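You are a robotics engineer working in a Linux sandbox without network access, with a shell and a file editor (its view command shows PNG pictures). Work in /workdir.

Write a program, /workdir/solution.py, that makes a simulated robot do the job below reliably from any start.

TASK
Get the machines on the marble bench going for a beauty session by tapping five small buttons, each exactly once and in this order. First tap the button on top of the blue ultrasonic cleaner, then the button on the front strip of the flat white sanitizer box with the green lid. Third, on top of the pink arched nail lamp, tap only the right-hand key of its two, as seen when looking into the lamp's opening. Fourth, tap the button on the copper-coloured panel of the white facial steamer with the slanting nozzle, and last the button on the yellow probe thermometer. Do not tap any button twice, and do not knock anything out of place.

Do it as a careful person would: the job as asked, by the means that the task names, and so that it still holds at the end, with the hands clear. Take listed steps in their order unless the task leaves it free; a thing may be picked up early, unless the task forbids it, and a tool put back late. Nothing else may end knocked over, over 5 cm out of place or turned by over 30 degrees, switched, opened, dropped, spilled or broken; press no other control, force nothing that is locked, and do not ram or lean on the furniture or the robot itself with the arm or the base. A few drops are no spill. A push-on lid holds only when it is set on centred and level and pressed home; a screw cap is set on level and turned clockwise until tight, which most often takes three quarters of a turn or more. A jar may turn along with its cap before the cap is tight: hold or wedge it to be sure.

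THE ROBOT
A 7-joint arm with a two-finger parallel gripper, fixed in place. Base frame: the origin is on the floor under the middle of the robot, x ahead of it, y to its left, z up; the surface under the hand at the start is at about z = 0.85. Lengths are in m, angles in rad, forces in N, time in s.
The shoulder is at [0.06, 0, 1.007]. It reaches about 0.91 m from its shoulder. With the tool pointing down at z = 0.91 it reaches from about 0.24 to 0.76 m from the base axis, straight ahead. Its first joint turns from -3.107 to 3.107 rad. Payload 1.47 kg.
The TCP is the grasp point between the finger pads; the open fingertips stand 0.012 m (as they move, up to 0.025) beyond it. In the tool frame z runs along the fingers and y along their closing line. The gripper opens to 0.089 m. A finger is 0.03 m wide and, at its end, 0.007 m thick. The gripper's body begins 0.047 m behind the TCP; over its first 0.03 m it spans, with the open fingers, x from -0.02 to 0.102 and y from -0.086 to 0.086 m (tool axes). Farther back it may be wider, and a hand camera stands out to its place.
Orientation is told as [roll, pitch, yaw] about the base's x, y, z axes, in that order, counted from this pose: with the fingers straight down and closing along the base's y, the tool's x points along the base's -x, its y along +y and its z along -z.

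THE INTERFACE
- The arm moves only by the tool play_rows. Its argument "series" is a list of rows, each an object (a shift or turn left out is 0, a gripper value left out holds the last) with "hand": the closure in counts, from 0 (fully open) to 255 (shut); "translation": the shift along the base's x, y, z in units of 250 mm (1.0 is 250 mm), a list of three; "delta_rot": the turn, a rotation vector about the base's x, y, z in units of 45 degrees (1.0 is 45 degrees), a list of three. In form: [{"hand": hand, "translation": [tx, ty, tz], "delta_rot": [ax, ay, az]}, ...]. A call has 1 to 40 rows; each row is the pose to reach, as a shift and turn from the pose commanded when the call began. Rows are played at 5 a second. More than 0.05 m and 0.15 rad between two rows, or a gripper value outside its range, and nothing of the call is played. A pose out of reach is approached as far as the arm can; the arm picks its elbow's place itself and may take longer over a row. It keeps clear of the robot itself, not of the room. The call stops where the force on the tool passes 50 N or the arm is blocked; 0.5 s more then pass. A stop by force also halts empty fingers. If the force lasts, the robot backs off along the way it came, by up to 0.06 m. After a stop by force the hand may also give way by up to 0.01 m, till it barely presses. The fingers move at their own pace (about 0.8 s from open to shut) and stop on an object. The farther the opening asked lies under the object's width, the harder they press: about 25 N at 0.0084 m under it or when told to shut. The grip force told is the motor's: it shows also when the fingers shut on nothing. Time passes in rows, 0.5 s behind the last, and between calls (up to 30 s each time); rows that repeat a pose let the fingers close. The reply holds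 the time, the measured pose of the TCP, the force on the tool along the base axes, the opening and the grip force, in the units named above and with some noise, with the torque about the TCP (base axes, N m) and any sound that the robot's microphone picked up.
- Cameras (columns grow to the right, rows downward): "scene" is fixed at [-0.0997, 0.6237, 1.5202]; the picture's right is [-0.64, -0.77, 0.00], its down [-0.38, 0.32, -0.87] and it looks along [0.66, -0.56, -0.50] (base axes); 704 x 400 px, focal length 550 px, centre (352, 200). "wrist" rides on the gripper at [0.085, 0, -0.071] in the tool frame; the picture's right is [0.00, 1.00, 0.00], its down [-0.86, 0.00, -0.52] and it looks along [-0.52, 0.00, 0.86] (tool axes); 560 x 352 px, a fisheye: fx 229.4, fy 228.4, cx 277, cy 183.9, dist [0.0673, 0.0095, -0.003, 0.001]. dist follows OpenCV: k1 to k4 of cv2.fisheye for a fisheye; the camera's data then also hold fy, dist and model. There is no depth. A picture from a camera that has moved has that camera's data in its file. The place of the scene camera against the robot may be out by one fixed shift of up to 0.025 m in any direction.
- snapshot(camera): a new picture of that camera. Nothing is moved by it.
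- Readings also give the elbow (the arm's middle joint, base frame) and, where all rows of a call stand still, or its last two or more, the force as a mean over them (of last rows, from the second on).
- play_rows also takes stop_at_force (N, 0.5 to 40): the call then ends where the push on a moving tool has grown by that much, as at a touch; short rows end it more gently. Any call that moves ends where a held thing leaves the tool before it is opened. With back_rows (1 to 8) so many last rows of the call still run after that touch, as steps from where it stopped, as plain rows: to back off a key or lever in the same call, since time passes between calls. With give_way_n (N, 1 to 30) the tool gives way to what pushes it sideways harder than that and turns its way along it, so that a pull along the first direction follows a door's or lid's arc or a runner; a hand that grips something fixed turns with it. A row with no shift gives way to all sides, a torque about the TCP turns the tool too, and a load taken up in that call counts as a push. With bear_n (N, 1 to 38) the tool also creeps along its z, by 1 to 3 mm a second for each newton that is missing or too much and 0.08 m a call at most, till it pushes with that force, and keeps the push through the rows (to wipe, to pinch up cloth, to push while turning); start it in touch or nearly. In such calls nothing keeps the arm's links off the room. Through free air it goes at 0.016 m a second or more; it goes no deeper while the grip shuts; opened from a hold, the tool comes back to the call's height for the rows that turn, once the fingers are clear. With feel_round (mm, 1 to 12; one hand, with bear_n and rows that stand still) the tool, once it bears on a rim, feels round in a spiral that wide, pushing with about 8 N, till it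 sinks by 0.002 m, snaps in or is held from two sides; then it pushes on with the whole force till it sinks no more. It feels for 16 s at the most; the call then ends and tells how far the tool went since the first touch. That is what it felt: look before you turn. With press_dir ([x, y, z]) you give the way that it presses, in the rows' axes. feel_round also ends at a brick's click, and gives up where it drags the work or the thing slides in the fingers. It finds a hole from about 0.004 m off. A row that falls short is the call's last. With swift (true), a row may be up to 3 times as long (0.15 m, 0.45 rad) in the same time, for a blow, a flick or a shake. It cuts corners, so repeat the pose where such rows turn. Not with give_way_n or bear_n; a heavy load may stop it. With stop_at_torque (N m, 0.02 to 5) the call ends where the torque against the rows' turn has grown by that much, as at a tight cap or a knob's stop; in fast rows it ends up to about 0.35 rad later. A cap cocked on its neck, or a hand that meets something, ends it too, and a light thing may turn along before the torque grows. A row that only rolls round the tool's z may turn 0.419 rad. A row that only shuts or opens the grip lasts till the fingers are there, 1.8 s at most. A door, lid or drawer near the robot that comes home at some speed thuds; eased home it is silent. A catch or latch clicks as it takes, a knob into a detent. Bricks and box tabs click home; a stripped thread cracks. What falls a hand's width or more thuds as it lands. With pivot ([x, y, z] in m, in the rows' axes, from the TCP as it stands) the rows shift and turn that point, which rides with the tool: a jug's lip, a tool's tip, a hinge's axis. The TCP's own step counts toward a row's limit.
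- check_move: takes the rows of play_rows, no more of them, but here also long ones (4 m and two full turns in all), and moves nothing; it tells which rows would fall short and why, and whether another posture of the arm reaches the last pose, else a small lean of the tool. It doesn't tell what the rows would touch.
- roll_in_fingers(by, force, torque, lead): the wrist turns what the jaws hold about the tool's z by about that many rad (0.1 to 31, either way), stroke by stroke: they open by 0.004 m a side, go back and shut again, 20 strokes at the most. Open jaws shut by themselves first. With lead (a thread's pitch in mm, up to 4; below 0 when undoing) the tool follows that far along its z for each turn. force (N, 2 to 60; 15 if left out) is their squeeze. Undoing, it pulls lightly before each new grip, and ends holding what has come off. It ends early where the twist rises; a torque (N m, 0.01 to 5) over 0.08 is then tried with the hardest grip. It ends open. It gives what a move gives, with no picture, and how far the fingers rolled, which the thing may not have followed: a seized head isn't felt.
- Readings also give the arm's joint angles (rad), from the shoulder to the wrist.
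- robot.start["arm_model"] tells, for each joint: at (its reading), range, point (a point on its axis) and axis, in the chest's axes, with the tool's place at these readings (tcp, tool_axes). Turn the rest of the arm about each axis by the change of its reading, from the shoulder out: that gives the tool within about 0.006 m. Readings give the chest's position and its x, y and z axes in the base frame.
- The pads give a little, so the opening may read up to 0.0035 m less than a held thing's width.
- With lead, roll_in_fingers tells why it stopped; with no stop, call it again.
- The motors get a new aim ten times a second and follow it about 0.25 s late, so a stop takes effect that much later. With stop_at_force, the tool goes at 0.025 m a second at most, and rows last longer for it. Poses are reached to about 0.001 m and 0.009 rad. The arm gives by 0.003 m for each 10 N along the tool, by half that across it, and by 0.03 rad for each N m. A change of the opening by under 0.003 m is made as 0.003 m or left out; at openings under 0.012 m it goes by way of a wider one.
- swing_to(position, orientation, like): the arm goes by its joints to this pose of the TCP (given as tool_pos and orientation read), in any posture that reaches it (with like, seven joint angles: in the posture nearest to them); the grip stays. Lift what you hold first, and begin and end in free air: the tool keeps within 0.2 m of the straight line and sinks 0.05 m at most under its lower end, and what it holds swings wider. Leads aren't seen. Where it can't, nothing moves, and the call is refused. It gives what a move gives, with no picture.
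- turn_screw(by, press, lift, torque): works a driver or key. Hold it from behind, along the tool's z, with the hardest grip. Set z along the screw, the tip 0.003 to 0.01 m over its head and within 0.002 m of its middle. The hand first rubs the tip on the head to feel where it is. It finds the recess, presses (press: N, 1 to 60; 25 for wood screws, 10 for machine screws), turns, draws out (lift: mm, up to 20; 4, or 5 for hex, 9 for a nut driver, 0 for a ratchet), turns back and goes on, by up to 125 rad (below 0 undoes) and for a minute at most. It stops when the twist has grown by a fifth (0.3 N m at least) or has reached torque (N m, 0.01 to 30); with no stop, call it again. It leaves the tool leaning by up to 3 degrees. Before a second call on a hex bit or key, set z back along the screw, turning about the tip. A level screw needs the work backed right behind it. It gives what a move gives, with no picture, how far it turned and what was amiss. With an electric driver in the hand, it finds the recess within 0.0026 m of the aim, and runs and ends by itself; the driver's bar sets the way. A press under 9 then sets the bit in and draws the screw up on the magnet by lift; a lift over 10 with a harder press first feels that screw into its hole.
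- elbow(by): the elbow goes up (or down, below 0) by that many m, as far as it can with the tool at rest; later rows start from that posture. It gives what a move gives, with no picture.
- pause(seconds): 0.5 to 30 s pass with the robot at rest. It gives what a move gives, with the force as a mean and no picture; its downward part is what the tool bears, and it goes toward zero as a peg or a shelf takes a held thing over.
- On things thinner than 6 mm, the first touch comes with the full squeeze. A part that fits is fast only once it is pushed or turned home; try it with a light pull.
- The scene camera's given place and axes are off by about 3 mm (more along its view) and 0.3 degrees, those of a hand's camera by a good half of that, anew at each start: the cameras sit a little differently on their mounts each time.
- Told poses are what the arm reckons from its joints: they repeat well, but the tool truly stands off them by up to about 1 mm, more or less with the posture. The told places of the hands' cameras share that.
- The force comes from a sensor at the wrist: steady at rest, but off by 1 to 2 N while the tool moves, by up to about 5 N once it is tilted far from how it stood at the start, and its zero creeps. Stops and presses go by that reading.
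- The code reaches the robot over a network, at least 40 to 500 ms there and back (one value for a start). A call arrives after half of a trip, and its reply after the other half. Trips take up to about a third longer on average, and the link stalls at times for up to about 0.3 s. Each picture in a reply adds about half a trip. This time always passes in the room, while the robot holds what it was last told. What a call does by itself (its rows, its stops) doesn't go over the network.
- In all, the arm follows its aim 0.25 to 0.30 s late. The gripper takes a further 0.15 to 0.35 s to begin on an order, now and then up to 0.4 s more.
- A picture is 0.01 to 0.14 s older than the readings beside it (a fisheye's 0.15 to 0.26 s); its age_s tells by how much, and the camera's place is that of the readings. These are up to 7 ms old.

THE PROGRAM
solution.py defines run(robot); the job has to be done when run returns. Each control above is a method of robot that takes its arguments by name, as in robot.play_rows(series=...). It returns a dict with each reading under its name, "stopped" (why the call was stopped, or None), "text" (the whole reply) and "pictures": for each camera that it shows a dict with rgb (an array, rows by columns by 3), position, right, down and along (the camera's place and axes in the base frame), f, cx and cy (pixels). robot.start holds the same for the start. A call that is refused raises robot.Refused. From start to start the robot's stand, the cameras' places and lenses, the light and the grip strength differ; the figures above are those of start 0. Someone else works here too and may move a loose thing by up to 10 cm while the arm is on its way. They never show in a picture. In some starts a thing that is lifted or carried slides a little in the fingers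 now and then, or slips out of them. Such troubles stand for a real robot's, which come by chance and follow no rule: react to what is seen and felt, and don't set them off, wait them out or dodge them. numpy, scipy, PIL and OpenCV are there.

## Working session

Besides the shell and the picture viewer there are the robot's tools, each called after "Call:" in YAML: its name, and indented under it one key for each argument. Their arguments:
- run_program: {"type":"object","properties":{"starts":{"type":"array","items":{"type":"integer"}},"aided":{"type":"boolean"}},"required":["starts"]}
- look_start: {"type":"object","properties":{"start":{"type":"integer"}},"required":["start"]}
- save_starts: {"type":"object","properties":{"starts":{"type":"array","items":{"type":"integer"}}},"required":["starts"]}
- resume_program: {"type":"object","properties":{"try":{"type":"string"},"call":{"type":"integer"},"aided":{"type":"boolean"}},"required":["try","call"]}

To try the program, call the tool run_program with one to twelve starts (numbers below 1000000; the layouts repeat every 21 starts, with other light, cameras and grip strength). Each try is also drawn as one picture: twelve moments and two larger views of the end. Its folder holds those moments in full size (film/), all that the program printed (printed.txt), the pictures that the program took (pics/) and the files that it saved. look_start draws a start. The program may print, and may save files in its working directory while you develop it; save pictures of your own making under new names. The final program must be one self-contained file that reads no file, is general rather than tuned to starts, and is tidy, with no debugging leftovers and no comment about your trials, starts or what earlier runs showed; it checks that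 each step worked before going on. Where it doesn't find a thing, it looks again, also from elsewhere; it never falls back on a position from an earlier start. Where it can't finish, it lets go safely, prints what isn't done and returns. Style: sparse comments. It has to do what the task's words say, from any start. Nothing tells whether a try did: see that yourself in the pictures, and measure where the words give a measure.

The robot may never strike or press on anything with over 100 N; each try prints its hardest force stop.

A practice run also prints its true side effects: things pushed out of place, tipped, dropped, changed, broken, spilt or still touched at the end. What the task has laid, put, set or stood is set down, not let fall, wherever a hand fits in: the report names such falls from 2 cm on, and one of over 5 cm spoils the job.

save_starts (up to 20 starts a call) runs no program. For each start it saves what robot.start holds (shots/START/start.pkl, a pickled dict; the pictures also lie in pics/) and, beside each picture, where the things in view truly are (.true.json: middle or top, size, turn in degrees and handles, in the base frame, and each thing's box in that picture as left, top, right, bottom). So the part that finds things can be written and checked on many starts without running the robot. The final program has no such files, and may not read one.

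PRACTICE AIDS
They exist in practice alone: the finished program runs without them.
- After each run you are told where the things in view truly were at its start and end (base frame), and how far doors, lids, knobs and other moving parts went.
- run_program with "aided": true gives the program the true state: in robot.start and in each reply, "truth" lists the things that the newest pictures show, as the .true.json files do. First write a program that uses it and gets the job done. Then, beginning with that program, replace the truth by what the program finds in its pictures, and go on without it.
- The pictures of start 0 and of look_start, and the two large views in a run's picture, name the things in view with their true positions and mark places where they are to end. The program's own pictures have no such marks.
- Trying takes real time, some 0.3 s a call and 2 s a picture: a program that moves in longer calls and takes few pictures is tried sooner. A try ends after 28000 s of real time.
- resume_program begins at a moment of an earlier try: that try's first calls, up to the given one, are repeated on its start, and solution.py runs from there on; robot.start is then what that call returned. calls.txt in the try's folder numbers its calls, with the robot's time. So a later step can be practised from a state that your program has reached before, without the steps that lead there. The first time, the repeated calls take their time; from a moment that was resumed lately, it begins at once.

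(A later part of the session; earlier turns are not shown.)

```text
truly, at the start (base frame, m): ultrasonic cleaner start button middle [0.578, 0.384, 0.955], slid to -0.0 (shut 0.0, open 0.003); ultraviolet sanitizer start button middle [0.58, 0.13, 0.893], slid to -0.0 (shut 0.0, open 0.003); nail lamp long cure button middle [0.617, -0.06, 0.95], slid to -0.0 (shut 0.0, open 0.003); facial steamer power button middle [0.585, -0.425, 0.873], slid to -0.0 (shut 0.0, open 0.003); rinse cup middle [0.472, -0.155, 0.893], turned -90.0 degrees; toothbrush middle [0.437, 0.106, 0.858], turned -90.0 degrees; nail lamp short cure button middle [0.617, -0.02, 0.95], slid to -0.0 (shut 0.0, open 0.003); comb middle [0.477, 0.105, 0.852], turned -90.0 degrees; powder brush middle [0.522, 0.106, 0.862], turned -90.0 degrees; wax warmer dial middle [0.553, -0.224, 0.886], turned to 0.0 degrees (shut 0.0, open 180.0); nail lamp middle [0.65, -0.04, 0.898], turned -90.0 degrees; gel nail stand middle [0.627, -0.04, 0.865], turned 0.0 degrees
truly, at the end (base frame, m): ultrasonic cleaner start button middle [0.578, 0.384, 0.955], slid to -0.0 (shut 0.0, open 0.003); ultraviolet sanitizer start button middle [0.58, 0.13, 0.893], slid to -0.0 (shut 0.0, open 0.003); nail lamp long cure button middle [0.617, -0.06, 0.95], slid to -0.0 (shut 0.0, open 0.003); facial steamer power button middle [0.586, -0.425, 0.873], slid to -0.0 (shut 0.0, open 0.003); bath thermometer power button middle [0.547, -0.475, 0.866], slid to -0.0 (shut 0.0, open 0.003); facial steamer middle [0.661, -0.425, 0.958], turned -90.0 degrees; bath thermometer middle [0.547, -0.538, 0.856], turned -90.0 degrees; diffuser cover middle [0.652, -0.575, 0.934], turned -90.0 degrees; wax warmer dial middle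 [0.553, -0.224, 0.886], turned to 0.0 degrees (shut 0.0, open 180.0); wax warmer middle [0.645, -0.25, 0.899], turned -90.0 degrees; scent diffuser power button middle [0.589, -0.572, 0.866], slid to -0.0 (shut 0.0, open 0.003); scent diffuser middle [0.65, -0.575, 0.888], turned -90.0 degrees; rinse cup middle [0.472, -0.155, 0.893], turned -90.0 degrees; vitamin tablet middle [0.497, -0.67, 0.866], turned -90.0 degrees; vitamin tablet middle [0.518, -0.679, 0.866], turned -90.0 degrees; vitamin tablet middle [0.476, -0.679, 0.866], turned -90.0 degrees
truly, parts that move: ultrasonic cleaner start button slides from 0 (shut) to 3 (open) mm: -0 at the start, -0 to 1.7 on the way, -0 at the end; ultraviolet sanitizer start button slides from 0 (shut) to 3 (open) mm: -0 at the start, -0 to 3 on the way, -0 at the end; nail lamp long cure button slides from 0 (shut) to 3 (open) mm: -0 at the start, -0 to 1.8 on the way, -0 at the end; facial steamer power button slides from 0 (shut) to 3 (open) mm: -0 at the start, -0 to 2.2 on the way, -0 at the end; nail lamp short cure button slides from 0 (shut) to 3 (open) mm: -0 at the start, -0 to -0 on the way, -0 at the end; wax warmer dial turns from 0 (shut) to 180 (open) degrees: 0 at the start, 0 to 0 on the way, 0 at the end; bath thermometer power button slides from 0 (shut) to 3 (open) mm: -0 at the start, -0 to 2.7 on the way, -0 at the end; ultraviolet sanitizer lid turns from 0 (shut) to 105 (open) degrees: -0 at the start, -0 to -0 on the way, -0 at the end
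Tapped the ultrasonic cleaner (clicks heard: 1, seen running: yes).
Tapped the sanitizer box (clicks heard: 1, seen running: yes).
Tapped the nail lamp (clicks heard: 1, seen running: yes).
Tapped the facial steamer (clicks heard: 1, seen running: yes).
Tapped the thermometer (clicks heard: 1, seen running: yes).

start 21011: the program ran to its end; ended at 134 s after 68 calls; force stops 0; side effects: none; picture: runs/016_start21011/film.png
truly, at the start (base frame, m): ultrasonic cleaner start button middle [0.578, 0.434, 0.955], slid to -0.0 (shut 0.0, open 0.003); ultraviolet sanitizer start button middle [0.58, 0.18, 0.893], slid to -0.0 (shut 0.0, open 0.003); nail lamp long cure button middle [0.617, -0.01, 0.95], slid to -0.0 (shut 0.0, open 0.003); facial steamer power button middle [0.585, -0.375, 0.873], slid to -0.0 (shut 0.0, open 0.003); bath thermometer power button middle [0.547, -0.425, 0.866], slid to -0.0 (shut 0.0, open 0.003); bath thermometer middle [0.547, -0.488, 0.856], turned -90.0 degrees; wax warmer dial middle [0.553, -0.174, 0.886], turned to 0.0 degrees (shut 0.0, open 180.0); facial steamer middle [0.66, -0.375, 0.958], turned -90.0 degrees; rinse cup middle [0.472, -0.105, 0.893], turned -90.0 degrees; diffuser cover middle [0.652, -0.525, 0.934], turned -90.0 degrees; pill dispenser lid middle [0.498, -0.65, 0.887], turned to -0.0 degrees (shut 0.0, open 105.0); pill tray middle [0.497, -0.65, 0.867], turned to -0.0 degrees (shut 0.0, open 360.0); wax warmer middle [0.645, -0.2, 0.899], turned -90.0 degrees; scent diffuser middle [0.65, -0.525, 0.888], turned -90.0 degrees; pill dispenser middle [0.497, -0.674, 0.867], turned -90.0 degrees
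truly, at the end (base frame, m): ultraviolet sanitizer start button middle [0.58, 0.18, 0.893], slid to -0.0 (shut 0.0, open 0.003); nail lamp long cure button middle [0.617, -0.01, 0.95], slid to -0.0 (shut 0.0, open 0.003); facial steamer power button middle [0.586, -0.375, 0.873], slid to -0.0 (shut 0.0, open 0.003); bath thermometer power button middle [0.547, -0.425, 0.866], slid to -0.0 (shut 0.0, open 0.003); facial steamer middle [0.661, -0.375, 0.958], turned -90.0 degrees; bath thermometer middle [0.547, -0.487, 0.856], turned -90.0 degrees; diffuser cover middle [0.652, -0.525, 0.934], turned -90.0 degrees; scent diffuser power button middle [0.589, -0.522, 0.866], slid to -0.0 (shut 0.0, open 0.003); scent diffuser middle [0.65, -0.525, 0.888], turned -90.0 degrees; wax warmer middle [0.645, -0.2, 0.899], turned -90.0 degrees; wax warmer dial middle [0.553, -0.174, 0.886], turned to 0.0 degrees (shut 0.0, open 180.0); vitamin tablet middle [0.497, -0.62, 0.866], turned -90.0 degrees; vitamin tablet middle [0.518, -0.629, 0.866], turned -90.0 degrees; facial steamer cord middle [0.814, -0.375, 0.871]; vitamin tablet middle [0.476, -0.629, 0.866], turned -90.0 degrees; pill dispenser lid middle [0.498, -0.65, 0.887], turned to -0.0 degrees (shut 0.0, open 105.0)
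truly, parts that move: ultrasonic cleaner start button slides from 0 (shut) to 3 (open) mm: -0 at the start, -0 to 2.4 on the way, -0 at the end; ultraviolet sanitizer start button slides from 0 (shut) to 3 (open) mm: -0 at the start, -0 to 2.2 on the way, -0 at the end; nail lamp long cure button slides from 0 (shut) to 3 (open) mm: -0 at the start, -0 to 2.3 on the way, -0 at the end; facial steamer power button slides from 0 (shut) to 3 (open) mm: -0 at the start, -0 to 2.3 on the way, -0 at the end; bath thermometer power button slides from 0 (shut) to 3 (open) mm: -0 at the start, -0 to 2.6 on the way, -0 at the end; wax warmer dial turns from 0 (shut) to 180 (open) degrees: 0 at the start, 0 to 0 on the way, 0 at the end; pill dispenser lid turns from 0 (shut) to 105 (open) degrees: -0 at the start, -0 to -0 on the way, -0 at the end; pill tray turns from 0 (shut) to 360 (open) degrees: -0 at the start, -0 to -0 on the way, -0 at the end
Tapped the ultrasonic cleaner (clicks heard: 1, seen running: yes).
Tapped the sanitizer box (clicks heard: 1, seen running: yes).
Tapped the nail lamp (clicks heard: 1, seen running: yes).
Tapped the facial steamer (clicks heard: 1, seen running: yes).
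Tapped the thermometer (clicks heard: 1, seen running: yes).

start 42012: the program ran to its end; ended at 140 s after 69 calls; force stops 0; side effects: none; picture: runs/016_start42012/film.png
truly, at the start (base frame, m): ultrasonic cleaner start button middle [0.578, 0.384, 0.955], slid to -0.0 (shut 0.0, open 0.003); ultraviolet sanitizer start button middle [0.58, 0.13, 0.893], slid to -0.0 (shut 0.0, open 0.003); nail lamp long cure button middle [0.617, -0.06, 0.95], slid to -0.0 (shut 0.0, open 0.003); rinse cup middle [0.472, -0.155, 0.893], turned -90.0 degrees; wax warmer dial middle [0.553, -0.224, 0.886], turned to 0.0 degrees (shut 0.0, open 180.0); nail lamp short cure button middle [0.617, -0.02, 0.95], slid to -0.0 (shut 0.0, open 0.003)
truly, at the end (base frame, m): ultrasonic cleaner start button middle [0.578, 0.384, 0.955], slid to -0.0 (shut 0.0, open 0.003); ultraviolet sanitizer start button middle [0.58, 0.13, 0.893], slid to -0.0 (shut 0.0, open 0.003); nail lamp long cure button middle [0.617, -0.06, 0.95], slid to -0.0 (shut 0.0, open 0.003); facial steamer power button middle [0.586, -0.425, 0.873], slid to -0.0 (shut 0.0, open 0.003); bath thermometer power button middle [0.547, -0.475, 0.866], slid to -0.0 (shut 0.0, open 0.003); facial steamer middle [0.661, -0.425, 0.958], turned -90.0 degrees; bath thermometer middle [0.547, -0.538, 0.856], turned -90.0 degrees; diffuser cover middle [0.652, -0.575, 0.934], turned -90.0 degrees; scent diffuser power button middle [0.589, -0.572, 0.866], slid to -0.0 (shut 0.0, open 0.003); wax warmer dial middle [0.553, -0.224, 0.886], turned to 0.0 degrees (shut 0.0, open 180.0); wax warmer middle [0.645, -0.25, 0.899], turned -90.0 degrees; scent diffuser middle [0.65, -0.575,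 0.888], turned -90.0 degrees; rinse cup middle [0.472, -0.155, 0.893], turned -90.0 degrees; vitamin tablet middle [0.497, -0.67, 0.866], turned -90.0 degrees; vitamin tablet middle [0.518, -0.679, 0.866], turned -90.0 degrees; vitamin tablet middle [0.476, -0.679, 0.866], turned -90.0 degrees
truly, parts that move: ultrasonic cleaner start button slides from 0 (shut) to 3 (open) mm: -0 at the start, -0 to 2.5 on the way, -0 at the end; ultraviolet sanitizer start button slides from 0 (shut) to 3 (open) mm: -0 at the start, -0 to 2.7 on the way, -0 at the end; nail lamp long cure button slides from 0 (shut) to 3 (open) mm: -0 at the start, -0 to 1.9 on the way, -0 at the end; wax warmer dial turns from 0 (shut) to 180 (open) degrees: 0 at the start, 0 to 0 on the way, 0 at the end; nail lamp short cure button slides from 0 (shut) to 3 (open) mm: -0 at the start, -0 to -0 on the way, -0 at the end; facial steamer power button slides from 0 (shut) to 3 (open) mm: -0 at the start, -0 to 2.5 on the way, -0 at the end; bath thermometer power button slides from 0 (shut) to 3 (open) mm: -0 at the start, -0 to 2.1 on the way, -0 at the end; ultraviolet sanitizer lid turns from 0 (shut) to 105 (open) degrees: -0 at the start, -0 to -0 on the way, -0 at the end
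Tapped the ultrasonic cleaner (clicks heard: 1, seen running: yes).
Tapped the sanitizer box (clicks heard: 1, seen running: yes).
Tapped the nail lamp (clicks heard: 1, seen running: yes).
Tapped the facial steamer (clicks heard: 1, seen running: yes).
Tapped the thermometer (clicks heard: 1, seen running: yes).

start 63013: the program ran to its end; ended at 143 s after 71 calls; force stops 0; side effects: none; picture: runs/016_start63013/film.png
truly, at the start (base frame, m): ultrasonic cleaner start button middle [0.578, 0.434, 0.955], slid to -0.0 (shut 0.0, open 0.003); ultraviolet sanitizer start button middle [0.58, 0.18, 0.893], slid to -0.0 (shut 0.0, open 0.003); nail lamp long cure button middle [0.617, -0.01, 0.95], slid to -0.0 (shut 0.0, open 0.003); rinse cup middle [0.472, -0.105, 0.893], turned -90.0 degrees; wax warmer dial middle [0.553, -0.174, 0.886], turned to 0.0 degrees (shut 0.0, open 180.0); wax warmer middle [0.645, -0.2, 0.899], turned -90.0 degrees
truly, at the end (base frame, m): ultrasonic cleaner start button middle [0.578, 0.434, 0.955], slid to -0.0 (shut 0.0, open 0.003); ultraviolet sanitizer start button middle [0.58, 0.18, 0.893], slid to -0.0 (shut 0.0, open 0.003); nail lamp long cure button middle [0.617, -0.01, 0.95], slid to -0.0 (shut 0.0, open 0.003); facial steamer power button middle [0.585, -0.375, 0.873], slid to -0.0 (shut 0.0, open 0.003); bath thermometer power button middle [0.547, -0.425, 0.866], slid to -0.0 (shut 0.0, open 0.003); facial steamer middle [0.66, -0.375, 0.958], turned -90.0 degrees; bath thermometer middle [0.547, -0.488, 0.856], turned -90.0 degrees; diffuser cover middle [0.652, -0.525, 0.934], turned -90.0 degrees; scent diffuser power button middle [0.589, -0.522, 0.866], slid to -0.0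 (shut 0.0, open 0.003); wax warmer middle [0.645, -0.2, 0.899], turned -90.0 degrees; scent diffuser middle [0.65, -0.525, 0.888], turned -90.0 degrees; wax warmer dial middle [0.553, -0.174, 0.886], turned to 0.0 degrees (shut 0.0, open 180.0); vitamin tablet middle [0.497, -0.62, 0.866], turned -90.0 degrees; vitamin tablet middle [0.518, -0.629, 0.866], turned -90.0 degrees; vitamin tablet middle [0.476, -0.629, 0.866], turned -90.0 degrees; facial steamer cord middle [0.813, -0.375, 0.871]
truly, parts that move: ultrasonic cleaner start button slides from 0 (shut) to 3 (open) mm: -0 at the start, -0 to 1.7 on the way, -0 at the end; ultraviolet sanitizer start button slides from 0 (shut) to 3 (open) mm: -0 at the start, -0 to 2.9 on the way, -0 at the end; nail lamp long cure button slides from 0 (shut) to 3 (open) mm: -0 at the start, -0 to 2.2 on the way, -0 at the end; wax warmer dial turns from 0 (shut) to 180 (open) degrees: 0 at the start, 0 to 0 on the way, 0 at the end; nail lamp short cure button slides from 0 (shut) to 3 (open) mm: -0 at the start, -0 to -0 on the way, -0 at the end; facial steamer power button slides from 0 (shut) to 3 (open) mm: -0 at the start, -0 to 1.9 on the way, -0 at the end; bath thermometer power button slides from 0 (shut) to 3 (open) mm: -0 at the start, -0 to 2.9 on the way, -0 at the end; ultraviolet sanitizer lid turns from 0 (shut) to 105 (open) degrees: -0 at the start, -0 to -0 on the way, -0 at the end
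Tapped the ultrasonic cleaner (clicks heard: 1, seen running: yes).
Tapped the sanitizer box (clicks heard: 1, seen running: yes).
Tapped the nail lamp (clicks heard: 1, seen running: yes).
Tapped the facial steamer (clicks heard: 1, seen running: yes).
Tapped the thermometer (clicks heard: 1, seen running: yes).

start 84014: the program ran to its end; ended at 145 s after 71 calls; force stops 0; side effects: none; picture: runs/016_start84014/film.png
truly, at the start (base frame, m): ultraviolet sanitizer start button middle [0.58, 0.13, 0.893], slid to -0.0 (shut 0.0, open 0.003); facial steamer power button middle [0.585, -0.425, 0.873], slid to -0.0 (shut 0.0, open 0.003); bath thermometer power button middle [0.547, -0.475, 0.866], slid to -0.0 (shut 0.0, open 0.003); bangle middle [0.462, 0.25, 0.854], turned 0.0 degrees; toothbrush middle [0.437, 0.106, 0.858], turned -90.0 degrees; comb middle [0.477, 0.105, 0.852], turned -90.0 degrees; finger ring middle [0.497, 0.328, 0.857], turned -90.0 degrees; finger ring middle [0.457, 0.372, 0.857], turned -90.0 degrees; trinket dish middle [0.477, 0.35, 0.857], turned -90.0 degrees; powder brush middle [0.522, 0.106, 0.862], turned -90.0 degrees; ultraviolet sanitizer lid middle [0.651, 0.201, 0.909], turned to -0.0 degrees (shut 0.0, open 105.0); ultraviolet sanitizer middle [0.64, 0.2, 0.876], turned -90.0 degrees; measuring jug middle [0.482, 0.515, 0.922], turned -90.0 degrees; ultrasonic cleaner lid middle [0.649, 0.448, 0.955], turned to -0.0 degrees (shut 0.0, open 105.0)
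truly, at the end (base frame, m): ultraviolet sanitizer start button middle [0.58, 0.13, 0.893], slid to -0.0 (shut 0.0, open 0.003); nail lamp long cure button middle [0.617, -0.06, 0.95], slid to -0.0 (shut 0.0, open 0.003); facial steamer power button middle [0.587, -0.425, 0.873], slid to -0.0 (shut 0.0, open 0.003); bath thermometer power button middle [0.547, -0.475, 0.866], slid to -0.0 (shut 0.0, open 0.003); facial steamer middle [0.662, -0.425, 0.958], turned -90.0 degrees; bath thermometer middle [0.547, -0.537, 0.856], turned -90.0 degrees; diffuser cover middle [0.652, -0.575, 0.934], turned -90.0 degrees; scent diffuser power button middle [0.589, -0.572, 0.866], slid to -0.0 (shut 0.0, open 0.003); wax warmer dial middle [0.553, -0.224, 0.886], turned to 0.0 degrees (shut 0.0, open 180.0); wax warmer middle [0.645, -0.25, 0.899], turned -90.0 degrees; scent diffuser middle [0.65, -0.575, 0.888], turned -90.0 degrees; rinse cup middle [0.472, -0.155, 0.893], turned -90.0 degrees; vitamin tablet middle [0.497, -0.67, 0.866], turned -90.0 degrees; vitamin tablet middle [0.518, -0.679, 0.866], turned -90.0 degrees; vitamin tablet middle [0.476, -0.679, 0.866], turned -90.0 degrees; pill dispenser lid middle [0.498, -0.7, 0.887], turned to -0.0 degrees (shut 0.0, open 105.0)
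truly, parts that move: ultraviolet sanitizer start button slides from 0 (shut) to 3 (open) mm: -0 at the start, -0 to 2 on the way, -0 at the end; facial steamer power button slides from 0 (shut) to 3 (open) mm: -0 at the start, -0 to 2.9 on the way, -0 at the end; bath thermometer power button slides from 0 (shut) to 3 (open) mm: -0 at the start, -0 to 2.7 on the way, -0 at the end; ultraviolet sanitizer lid turns from 0 (shut) to 105 (open) degrees: -0 at the start, -0 to -0 on the way, -0 at the end; ultrasonic cleaner lid turns from 0 (shut) to 105 (open) degrees: -0 at the start, -0 to -0 on the way, -0 at the end; wax warmer dial turns from 0 (shut) to 180 (open) degrees: 0 at the start, 0 to 0 on the way, 0 at the end; ultrasonic cleaner start button slides from 0 (shut) to 3 (open) mm: -0 at the start, -0 to 2.7 on the way, -0 at the end; nail lamp long cure button slides from 0 (shut) to 3 (open) mm: -0 at the start, -0 to 2.1 on the way, -0 at the end
Tapped the ultrasonic cleaner (clicks heard: 1, seen running: yes).
Tapped the sanitizer box (clicks heard: 1, seen running: yes).
Tapped the nail lamp (clicks heard: 1, seen running: yes).
Tapped the facial steamer (clicks heard: 1, seen running: yes).
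Tapped the thermometer (clicks heard: 1, seen running: yes).

start 210015: the program ran to its end; ended at 129 s after 73 calls; force stops 0; side effects: none; picture: runs/016_start210015/film.png
truly, at the start (base frame, m): ultrasonic cleaner start button middle [0.578, 0.434, 0.955], slid to -0.0 (shut 0.0, open 0.003); ultraviolet sanitizer start button middle [0.58, 0.18, 0.893], slid to -0.0 (shut 0.0, open 0.003); bath thermometer power button middle [0.547, -0.425, 0.866], slid to -0.0 (shut 0.0, open 0.003); rinse cup middle [0.472, -0.105, 0.893], turned -90.0 degrees; wax warmer dial middle [0.553, -0.174, 0.886], turned to 0.0 degrees (shut 0.0, open 180.0)
truly, at the end (base frame, m): ultraviolet sanitizer start button middle [0.58, 0.18, 0.893], slid to -0.0 (shut 0.0, open 0.003); nail lamp long cure button middle [0.617, -0.01, 0.95], slid to -0.0 (shut 0.0, open 0.003); facial steamer power button middle [0.586, -0.375, 0.873], slid to -0.0 (shut 0.0, open 0.003); bath thermometer power button middle [0.547, -0.425, 0.866], slid to -0.0 (shut 0.0, open 0.003); facial steamer middle [0.661, -0.375, 0.958], turned -90.0 degrees; bath thermometer middle [0.547, -0.488, 0.856], turned -90.0 degrees; diffuser cover middle [0.652, -0.525, 0.934], turned -90.0 degrees; scent diffuser power button middle [0.589, -0.522, 0.866], slid to -0.0 (shut 0.0, open 0.003); wax warmer middle [0.645, -0.2, 0.899], turned -90.0 degrees; scent diffuser middle [0.65, -0.525, 0.888], turned -90.0 degrees; wax warmer dial middle [0.553, -0.174, 0.886], turned to 0.0 degrees (shut 0.0, open 180.0); vitamin tablet middle [0.497, -0.62, 0.866], turned -90.0 degrees; vitamin tablet middle [0.518, -0.629, 0.866], turned -90.0 degrees; vitamin tablet middle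 [0.476, -0.629, 0.866], turned -90.0 degrees; pill dispenser lid middle [0.498, -0.65, 0.887], turned to -0.0 degrees (shut 0.0, open 105.0); rinse cup middle [0.472, -0.105, 0.893], turned -90.0 degrees
truly, parts that move: ultrasonic cleaner start button slides from 0 (shut) to 3 (open) mm: -0 at the start, -0 to 1.8 on the way, -0 at the end; ultraviolet sanitizer start button slides from 0 (shut) to 3 (open) mm: -0 at the start, -0 to 2.1 on the way, -0 at the end; bath thermometer power button slides from 0 (shut) to 3 (open) mm: -0 at the start, -0 to 3 on the way, -0 at the end; wax warmer dial turns from 0 (shut) to 180 (open) degrees: 0 at the start, 0 to 0 on the way, 0 at the end; nail lamp long cure button slides from 0 (shut) to 3 (open) mm: -0 at the start, -0 to 2.3 on the way, -0 at the end; facial steamer power button slides from 0 (shut) to 3 (open) mm: -0 at the start, -0 to 2.8 on the way, -0 at the end; nail lamp short cure button slides from 0 (shut) to 3 (open) mm: -0 at the start, -0 to -0 on the way, -0 at the end; ultraviolet sanitizer lid turns from 0 (shut) to 105 (open) degrees: -0 at the start, -0 to -0 on the way, -0 at the end
Tapped the ultrasonic cleaner (clicks heard: 1, seen running: yes).
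Tapped the sanitizer box (clicks heard: 1, seen running: yes).
Tapped the nail lamp (clicks heard: 1, seen running: yes).
Tapped the facial steamer (clicks heard: 1, seen running: yes).
Tapped the thermometer (clicks heard: 1, seen running: yes).

start 420016: the program ran to its end; ended at 127 s after 71 calls; force stops 0; side effects: none; picture: runs/016_start420016/film.png
truly, at the start (base frame, m): ultrasonic cleaner start button middle [0.578, 0.434, 0.955], slid to -0.0 (shut 0.0, open 0.003); ultraviolet sanitizer start button middle [0.58, 0.18, 0.893], slid to -0.0 (shut 0.0, open 0.003); nail lamp long cure button middle [0.617, -0.01, 0.95], slid to -0.0 (shut 0.0, open 0.003); facial steamer power button middle [0.585, -0.375, 0.873], slid to -0.0 (shut 0.0, open 0.003); bath thermometer power button middle [0.547, -0.425, 0.866], slid to -0.0 (shut 0.0, open 0.003); rinse cup middle [0.472, -0.105, 0.893], turned -90.0 degrees; wax warmer dial middle [0.553, -0.174, 0.886], turned to 0.0 degrees (shut 0.0, open 180.0); wax warmer middle [0.645, -0.2, 0.899], turned -90.0 degrees; nail lamp short cure button middle [0.617, 0.03, 0.95], slid to -0.0 (shut 0.0, open 0.003); facial steamer middle [0.66, -0.375, 0.958], turned -90.0 degrees; nail lamp middle [0.65, 0.01, 0.898], turned -90.0 degrees; gel nail stand middle [0.627, 0.01, 0.865], turned 0.0 degrees; bath thermometer middle [0.547, -0.488, 0.856], turned -90.0 degrees; powder brush middle [0.522, 0.156, 0.862], turned -90.0 degrees
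truly, at the end (base frame, m): ultrasonic cleaner start button middle [0.578, 0.434, 0.955], slid to -0.0 (shut 0.0, open 0.003); ultraviolet sanitizer start button middle [0.58, 0.18, 0.893], slid to -0.0 (shut 0.0, open 0.003); nail lamp long cure button middle [0.617, -0.01, 0.95], slid to -0.0 (shut 0.0, open 0.003); facial steamer power button middle [0.586, -0.375, 0.873], slid to -0.0 (shut 0.0, open 0.003); bath thermometer power button middle [0.547, -0.425, 0.866], slid to -0.0 (shut 0.0, open 0.003); facial steamer middle [0.661, -0.375, 0.958], turned -90.0 degrees; bath thermometer middle [0.547, -0.488, 0.856], turned -90.0 degrees; diffuser cover middle [0.652, -0.525, 0.934], turned -90.0 degrees; scent diffuser power button middle [0.589, -0.522, 0.866], slid to -0.0 (shut 0.0, open 0.003); wax warmer middle [0.645, -0.2, 0.899], turned -90.0 degrees; scent diffuser middle [0.65, -0.525, 0.888], turned -90.0 degrees; wax warmer dial middle [0.553, -0.174, 0.886], turned to 0.0 degrees (shut 0.0, open 180.0); vitamin tablet middle [0.497, -0.62, 0.866], turned -90.0 degrees; vitamin tablet middle [0.518, -0.629, 0.866], turned -90.0 degrees; facial steamer cord middle [0.814, -0.375, 0.871]; vitamin tablet middle [0.476, -0.629, 0.866], turned -90.0 degrees
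truly, parts that move: ultrasonic cleaner start button slides from 0 (shut) to 3 (open) mm: -0 at the start, -0 to 3 on the way, -0 at the end; ultraviolet sanitizer start button slides from 0 (shut) to 3 (open) mm: -0 at the start, -0 to 1.9 on the way, -0 at the end; nail lamp long cure button slides from 0 (shut) to 3 (open) mm: -0 at the start, -0 to 2.5 on the way, -0 at the end; facial steamer power button slides from 0 (shut) to 3 (open) mm: -0 at the start, -0 to 2.9 on the way, -0 at the end; bath thermometer power button slides from 0 (shut) to 3 (open) mm: -0 at the start, -0 to 2.6 on the way, -0 at the end; wax warmer dial turns from 0 (shut) to 180 (open) degrees: 0 at the start, 0 to 0 on the way, 0 at the end; nail lamp short cure button slides from 0 (shut) to 3 (open) mm: -0 at the start, -0 to -0 on the way, -0 at the end; ultraviolet sanitizer lid turns from 0 (shut) to 105 (open) degrees: -0 at the start, -0 to -0 on the way, -0 at the end
Tapped the ultrasonic cleaner (clicks heard: 1, seen running: yes).
Tapped the sanitizer box (clicks heard: 1, seen running: yes).
Tapped the nail lamp (clicks heard: 1, seen running: yes).
Tapped the facial steamer (clicks heard: 1, seen running: yes).
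Tapped the thermometer (clicks heard: 1, seen running: yes).

start 630017: the program ran to its end; ended at 162 s after 72 calls; force stops 0; side effects: none; picture: runs/016_start630017/film.png
truly, at the start (base frame, m): ultrasonic cleaner start button middle [0.578, 0.434, 0.955], slid to -0.0 (shut 0.0, open 0.003); ultraviolet sanitizer start button middle [0.58, 0.18, 0.893], slid to -0.0 (shut 0.0, open 0.003); nail lamp long cure button middle [0.617, -0.01, 0.95], slid to -0.0 (shut 0.0, open 0.003); facial steamer power button middle [0.585, -0.375, 0.873], slid to -0.0 (shut 0.0, open 0.003); rinse cup middle [0.472, -0.105, 0.893], turned -90.0 degrees; nail lamp short cure button middle [0.617, 0.03, 0.95], slid to -0.0 (shut 0.0, open 0.003); wax warmer dial middle [0.553, -0.174, 0.886], turned to 0.0 degrees (shut 0.0, open 180.0); toothbrush middle [0.437, 0.156, 0.858], turned -90.0 degrees; powder brush middle [0.522, 0.156, 0.862], turned -90.0 degrees; nail lamp middle [0.65, 0.01, 0.898], turned -90.0 degrees; comb middle [0.477, 0.155, 0.852], turned -90.0 degrees; gel nail stand middle [0.627, 0.01, 0.865], turned 0.0 degrees; wax warmer middle [0.645, -0.2, 0.899], turned -90.0 degrees
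truly, at the end (base frame, m): ultrasonic cleaner start button middle [0.578, 0.434, 0.955], slid to -0.0 (shut 0.0, open 0.003); ultraviolet sanitizer start button middle [0.58, 0.18, 0.893], slid to -0.0 (shut 0.0, open 0.003); nail lamp long cure button middle [0.617, -0.01, 0.95], slid to -0.0 (shut 0.0, open 0.003); facial steamer power button middle [0.586, -0.375, 0.873], slid to -0.0 (shut 0.0, open 0.003); bath thermometer power button middle [0.547, -0.425, 0.866], slid to -0.0 (shut 0.0, open 0.003); facial steamer middle [0.661, -0.375, 0.958], turned -90.0 degrees; bath thermometer middle [0.547, -0.488, 0.856], turned -90.0 degrees; diffuser cover middle [0.652, -0.525, 0.934], turned -90.0 degrees; scent diffuser power button middle [0.589, -0.522, 0.866], slid to -0.0 (shut 0.0, open 0.003); scent diffuser middle [0.65, -0.525, 0.888], turned -90.0 degrees; wax warmer middle [0.645, -0.2, 0.899], turned -90.0 degrees; wax warmer dial middle [0.553, -0.174, 0.886], turned to 0.0 degrees (shut 0.0, open 180.0); vitamin tablet middle [0.497, -0.62, 0.866], turned -90.0 degrees; vitamin tablet middle [0.518, -0.629, 0.866], turned -90.0 degrees; vitamin tablet middle [0.476, -0.629, 0.866], turned -90.0 degrees; pill dispenser lid middle [0.498, -0.65, 0.887], turned to -0.0 degrees (shut 0.0, open 105.0)
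truly, parts that move: ultrasonic cleaner start button slides from 0 (shut) to 3 (open) mm: -0 at the start, -0 to 3 on the way, -0 at the end; ultraviolet sanitizer start button slides from 0 (shut) to 3 (open) mm: -0 at the start, -0 to 3 on the way, -0 at the end; nail lamp long cure button slides from 0 (shut) to 3 (open) mm: -0 at the start, -0 to 2.3 on the way, -0 at the end; facial steamer power button slides from 0 (shut) to 3 (open) mm: -0 at the start, -0 to 2.5 on the way, -0 at the end; nail lamp short cure button slides from 0 (shut) to 3 (open) mm: -0 at the start, -0 to -0 on the way, -0 at the end; wax warmer dial turns from 0 (shut) to 180 (open) degrees: 0 at the start, 0 to 0 on the way, 0 at the end; bath thermometer power button slides from 0 (shut) to 3 (open) mm: -0 at the start, -0 to 1.8 on the way, -0 at the end; ultraviolet sanitizer lid turns from 0 (shut) to 105 (open) degrees: -0 at the start, -0 to -0 on the way, -0 at the end
Tapped the ultrasonic cleaner (clicks heard: 1, seen running: yes).
Tapped the sanitizer box (clicks heard: 1, seen running: yes).
Tapped the nail lamp (clicks heard: 1, seen running: yes).
Tapped the facial steamer (clicks heard: 1, seen running: yes).
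Tapped the thermometer (clicks heard: 1, seen running: yes).

start 840018: the program ran to its end; ended at 150 s after 71 calls; force stops 0; side effects: none; picture: runs/016_start840018/film.png
truly, at the start (base frame, m): ultrasonic cleaner start button middle [0.578, 0.434, 0.955], slid to -0.0 (shut 0.0, open 0.003); ultraviolet sanitizer start button middle [0.58, 0.18, 0.893], slid to -0.0 (shut 0.0, open 0.003); nail lamp long cure button middle [0.617, -0.01, 0.95], slid to -0.0 (shut 0.0, open 0.003); facial steamer power button middle [0.585, -0.375, 0.873], slid to -0.0 (shut 0.0, open 0.003); bath thermometer power button middle [0.547, -0.425, 0.866], slid to -0.0 (shut 0.0, open 0.003); rinse cup middle [0.472, -0.105, 0.893], turned -90.0 degrees; nail lamp short cure button middle [0.617, 0.03, 0.95], slid to -0.0 (shut 0.0, open 0.003); wax warmer dial middle [0.553, -0.174, 0.886], turned to 0.0 degrees (shut 0.0, open 180.0); toothbrush middle [0.437, 0.156, 0.858], turned -90.0 degrees; powder brush middle [0.522, 0.156, 0.862], turned -90.0 degrees; nail lamp middle [0.65, 0.01, 0.898], turned -90.0 degrees; comb middle [0.477, 0.155, 0.852], turned -90.0 degrees; gel nail stand middle [0.627, 0.01, 0.865], turned 0.0 degrees; wax warmer middle [0.645, -0.2, 0.899], turned -90.0 degrees
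truly, at the end (base frame, m): ultrasonic cleaner start button middle [0.578, 0.434, 0.955], slid to -0.0 (shut 0.0, open 0.003); ultraviolet sanitizer start button middle [0.58, 0.18, 0.893], slid to -0.0 (shut 0.0, open 0.003); nail lamp long cure button middle [0.617, -0.01, 0.95], slid to -0.0 (shut 0.0, open 0.003); facial steamer power button middle [0.586, -0.375, 0.873], slid to -0.0 (shut 0.0, open 0.003); bath thermometer power button middle [0.547, -0.425, 0.866], slid to -0.0 (shut 0.0, open 0.003); facial steamer middle [0.661, -0.375, 0.958], turned -90.0 degrees; bath thermometer middle [0.547, -0.488, 0.856], turned -90.0 degrees; diffuser cover middle [0.652, -0.525, 0.934], turned -90.0 degrees; scent diffuser power button middle [0.589, -0.522, 0.866], slid to -0.0 (shut 0.0, open 0.003); scent diffuser middle [0.65, -0.525, 0.888], turned -90.0 degrees; wax warmer middle [0.645, -0.2, 0.899], turned -90.0 degrees; wax warmer dial middle [0.553, -0.174, 0.886], turned to 0.0 degrees (shut 0.0, open 180.0); vitamin tablet middle [0.497, -0.62, 0.866], turned -90.0 degrees; vitamin tablet middle [0.518, -0.629, 0.866], turned -90.0 degrees; vitamin tablet middle [0.476, -0.629, 0.866], turned -90.0 degrees; facial steamer cord middle [0.814, -0.375, 0.871]
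truly, parts that move: ultrasonic cleaner start button slides from 0 (shut) to 3 (open) mm: -0 at the start, -0 to 1.8 on the way, -0 at the end; ultraviolet sanitizer start button slides from 0 (shut) to 3 (open) mm: -0 at the start, -0 to 2.7 on the way, -0 at the end; nail lamp long cure button slides from 0 (shut) to 3 (open) mm: -0 at the start, -0 to 2.7 on the way, -0 at the end; facial steamer power button slides from 0 (shut) to 3 (open) mm: -0 at the start, -0 to 3 on the way, -0 at the end; bath thermometer power button slides from 0 (shut) to 3 (open) mm: -0 at the start, -0 to 1.8 on the way, -0 at the end; nail lamp short cure button slides from 0 (shut) to 3 (open) mm: -0 at the start, -0 to -0 on the way, -0 at the end; wax warmer dial turns from 0 (shut) to 180 (open) degrees: 0 at the start, 0 to 0 on the way, 0 at the end; ultraviolet sanitizer lid turns from 0 (shut) to 105 (open) degrees: -0 at the start, -0 to -0 on the way, -0 at the end
Tapped the ultrasonic cleaner (clicks heard: 1, seen running: yes).
Tapped the sanitizer box (clicks heard: 1, seen running: yes).
Tapped the nail lamp (clicks heard: 1, seen running: yes).
Tapped the facial steamer (clicks heard: 1, seen running: yes).
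Tapped the thermometer (clicks heard: 1, seen running: yes).
```

```bash
cd /workdir && cmp solution.py dev/sol_final.py && echo same && wc -l solution.py && python -c "import ast;ast.parse(open('solution.py').read());print('ok')" && grep -n -i -E "open\(|truth|pickle|imwrite|\.save|start [0-9]|debug" solution.py; ls runs | tail -14; ls runs/016_start840018; for d in runs/016_*; do echo "== $d"; cat $d/printed.txt; done
```

```text
same
500 solution.py
ok
015_start105
015_start106
016_start210015
016_start21011
016_start2107
016_start420016
016_start42012
016_start4208
016_start630017
016_start63013
016_start6309
016_start840018
016_start84014
016_start8410
calls.txt
film
film.png
pics
printed.txt
solution.py
== runs/016_start210015
Tapped the ultrasonic cleaner (clicks heard: 1, seen running: yes).
Tapped the sanitizer box (clicks heard: 1, seen running: yes).
Tapped the nail lamp (clicks heard: 1, seen running: yes).
Tapped the facial steamer (clicks heard: 1, seen running: yes).
Tapped the thermometer (clicks heard: 1, seen running: yes).
== runs/016_start21011
Tapped the ultrasonic cleaner (clicks heard: 1, seen running: yes).
Tapped the sanitizer box (clicks heard: 1, seen running: yes).
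Tapped the nail lamp (clicks heard: 1, seen running: yes).
Tapped the facial steamer (clicks heard: 1, seen running: yes).
Tapped the thermometer (clicks heard: 1, seen running: yes).
== runs/016_start2107
Tapped the ultrasonic cleaner (clicks heard: 1, seen running: yes).
Tapped the sanitizer box (clicks heard: 1, seen running: yes).
Tapped the nail lamp (clicks heard: 1, seen running: yes).
Tapped the facial steamer (clicks heard: 1, seen running: yes).
Tapped the thermometer (clicks heard: 1, seen running: yes).
== runs/016_start420016
Tapped the ultrasonic cleaner (clicks heard: 1, seen running: yes).
Tapped the sanitizer box (clicks heard: 1, seen running: yes).
Tapped the nail lamp (clicks heard: 1, seen running: yes).
Tapped the facial steamer (clicks heard: 1, seen running: yes).
Tapped the thermometer (clicks heard: 1, seen running: yes).
== runs/016_start42012
Tapped the ultrasonic cleaner (clicks heard: 1, seen running: yes).
Tapped the sanitizer box (clicks heard: 1, seen running: yes).
Tapped the nail lamp (clicks heard: 1, seen running: yes).
Tapped the facial steamer (clicks heard: 1, seen running: yes).
Tapped the thermometer (clicks heard: 1, seen running: yes).
== runs/016_start4208
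Tapped the ultrasonic cleaner (clicks heard: 1, seen running: yes).
Tapped the sanitizer box (clicks heard: 1, seen running: yes).
Tapped the nail lamp (clicks heard: 1, seen running: yes).
Tapped the facial steamer (clicks heard: 1, seen running: yes).
Tapped the thermometer (clicks heard: 1, seen running: yes).
== runs/016_start630017
Tapped the ultrasonic cleaner (clicks heard: 1, seen running: yes).
Tapped the sanitizer box (clicks heard: 1, seen running: yes).
Tapped the nail lamp (clicks heard: 1, seen running: yes).
Tapped the facial steamer (clicks heard: 1, seen running: yes).
Tapped the thermometer (clicks heard: 1, seen running: yes).
== runs/016_start63013
Tapped the ultrasonic cleaner (clicks heard: 1, seen running: yes).
Tapped the sanitizer box (clicks heard: 1, seen running: yes).
Tapped the nail lamp (clicks heard: 1, seen running: yes).
Tapped the facial steamer (clicks heard: 1, seen running: yes).
Tapped the thermometer (clicks heard: 1, seen running: yes).
== runs/016_start6309
Tapped the ultrasonic cleaner (clicks heard: 1, seen running: yes).
Tapped the sanitizer box (clicks heard: 1, seen running: yes).
Tapped the nail lamp (clicks heard: 1, seen running: yes).
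Tapped the facial steamer (clicks heard: 1, seen running: yes).
Tapped the thermometer (clicks heard: 1, seen running: yes).
== runs/016_start840018
Tapped the ultrasonic cleaner (clicks heard: 1, seen running: yes).
Tapped the sanitizer box (clicks heard: 1, seen running: yes).
Tapped the nail lamp (clicks heard: 1, seen running: yes).
Tapped the facial steamer (clicks heard: 1, seen running: yes).
Tapped the thermometer (clicks heard: 1, seen running: yes).
== runs/016_start84014
Tapped the ultrasonic cleaner (clicks heard: 1, seen running: yes).
Tapped the sanitizer box (clicks heard: 1, seen running: yes).
Tapped the nail lamp (clicks heard: 1, seen running: yes).
Tapped the facial steamer (clicks heard: 1, seen running: yes).
Tapped the thermometer (clicks heard: 1, seen running: yes).
== runs/016_start8410
Tapped the ultrasonic cleaner (clicks heard: 1, seen running: yes).
Tapped the sanitizer box (clicks heard: 1, seen running: yes).
Tapped the nail lamp (clicks heard: 1, seen running: yes).
Tapped the facial steamer (clicks heard: 1, seen running: yes).
Tapped the thermometer (clicks heard: 1, seen running: yes).
```

View /workdir/runs/016_start840018/film.png

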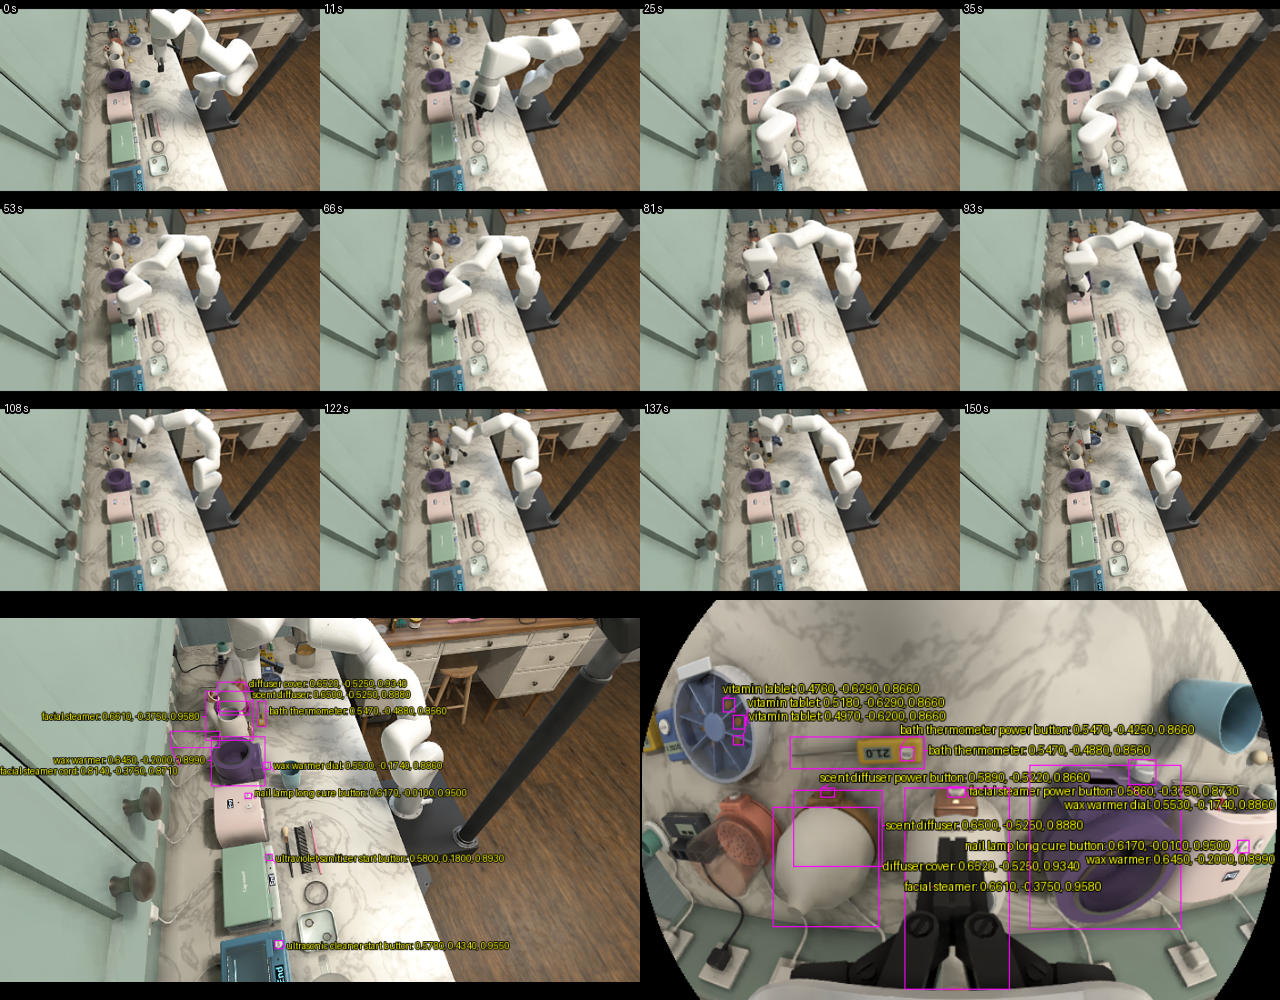

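```bash
cd /workdir && ls runs/016_start840018/film runs/016_start840018/pics && cut -c1-170 runs/016_start840018/calls.txt
```

```text
runs/016_start840018/film:
00_0s.png
01_11s.png
02_25s.png
03_35s.png
04_53s.png
05_66s.png
06_81s.png
07_93s.png
08_108s.png
09_122s.png
10_137s.png
11_150s.png

runs/016_start840018/pics:
000_scene.json
000_scene.png
000_wrist.json
000_wrist.png
005_wrist.json
005_wrist.png
007_wrist.json
007_wrist.png
010_wrist.json
010_wrist.png
013_wrist.json
013_wrist.png
015_wrist.json
015_wrist.png
026_wrist.json
026_wrist.png
029_wrist.json
029_wrist.png
032_wrist.json
032_wrist.png
043_wrist.json
043_wrist.png
046_wrist.json
046_wrist.png
048_wrist.json
048_wrist.png
060_wrist.json
060_wrist.png
063_wrist.json
063_wrist.png
066_wrist.json
066_wrist.png
077_wrist.json
077_wrist.png
080_wrist.json
080_wrist.png
083_wrist.json
083_wrist.png
092_wrist.json
092_wrist.png
1 1.8 s swing_to
2 4.0 s play_rows
3 5.3 s play_rows
4 5.6 s snapshot
5 8.4 s play_rows
6 8.8 s snapshot
7 11.3 s play_rows
8 11.6 s snapshot
9 19.6 s play_rows
10 19.9 s snapshot
11 24.4 s play_rows
12 24.7 s snapshot
13 27.3 s play_rows
14 28.7 s play_rows
15 30.2 s play_rows
16 31.7 s play_rows
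17 33.2 s play_rows
18 35.3 s play_rows
19 36.9 s play_rows
20 37.2 s snapshot
21 47.3 s play_rows
22 47.6 s snapshot
23 53.3 s play_rows
24 53.7 s snapshot
25 56.2 s play_rows
26 57.7 s play_rows
27 59.1 s play_rows
28 60.6 s play_rows
29 62.1 s play_rows
30 63.6 s play_rows
31 65.8 s play_rows
32 67.5 s play_rows
33 67.8 s snapshot
34 75.7 s play_rows
35 76.0 s snapshot
36 80.6 s play_rows
37 80.9 s snapshot
38 83.5 s play_rows
39 85.0 s play_rows
40 86.4 s play_rows
41 87.9 s play_rows
42 89.4 s play_rows
43 90.9 s play_rows
44 92.9 s play_rows
45 94.5 s play_rows
46 94.9 s snapshot
47 101.8 s play_rows
48 102.2 s snapshot
49 107.6 s play_rows
50 107.9 s snapshot
51 112.2 s play_rows
52 114.0 s play_rows
53 115.4 s play_rows
54 116.9 s play_rows
55 118.4 s play_rows
56 119.9 s play_rows
57 122.1 s play_rows
58 124.0 s play_rows
59 124.4 s snapshot
60 129.7 s play_rows
61 130.1 s snapshot
62 136.7 s play_rows
63 137.0 s snapshot
64 139.6 s play_rows
65 141.0 s play_rows
66 142.5 s play_rows
67 144.0 s play_rows
68 145.5 s play_rows
69 147.8 s play_rows
70 149.8 s play_rows
71 150.2 s snapshot
```

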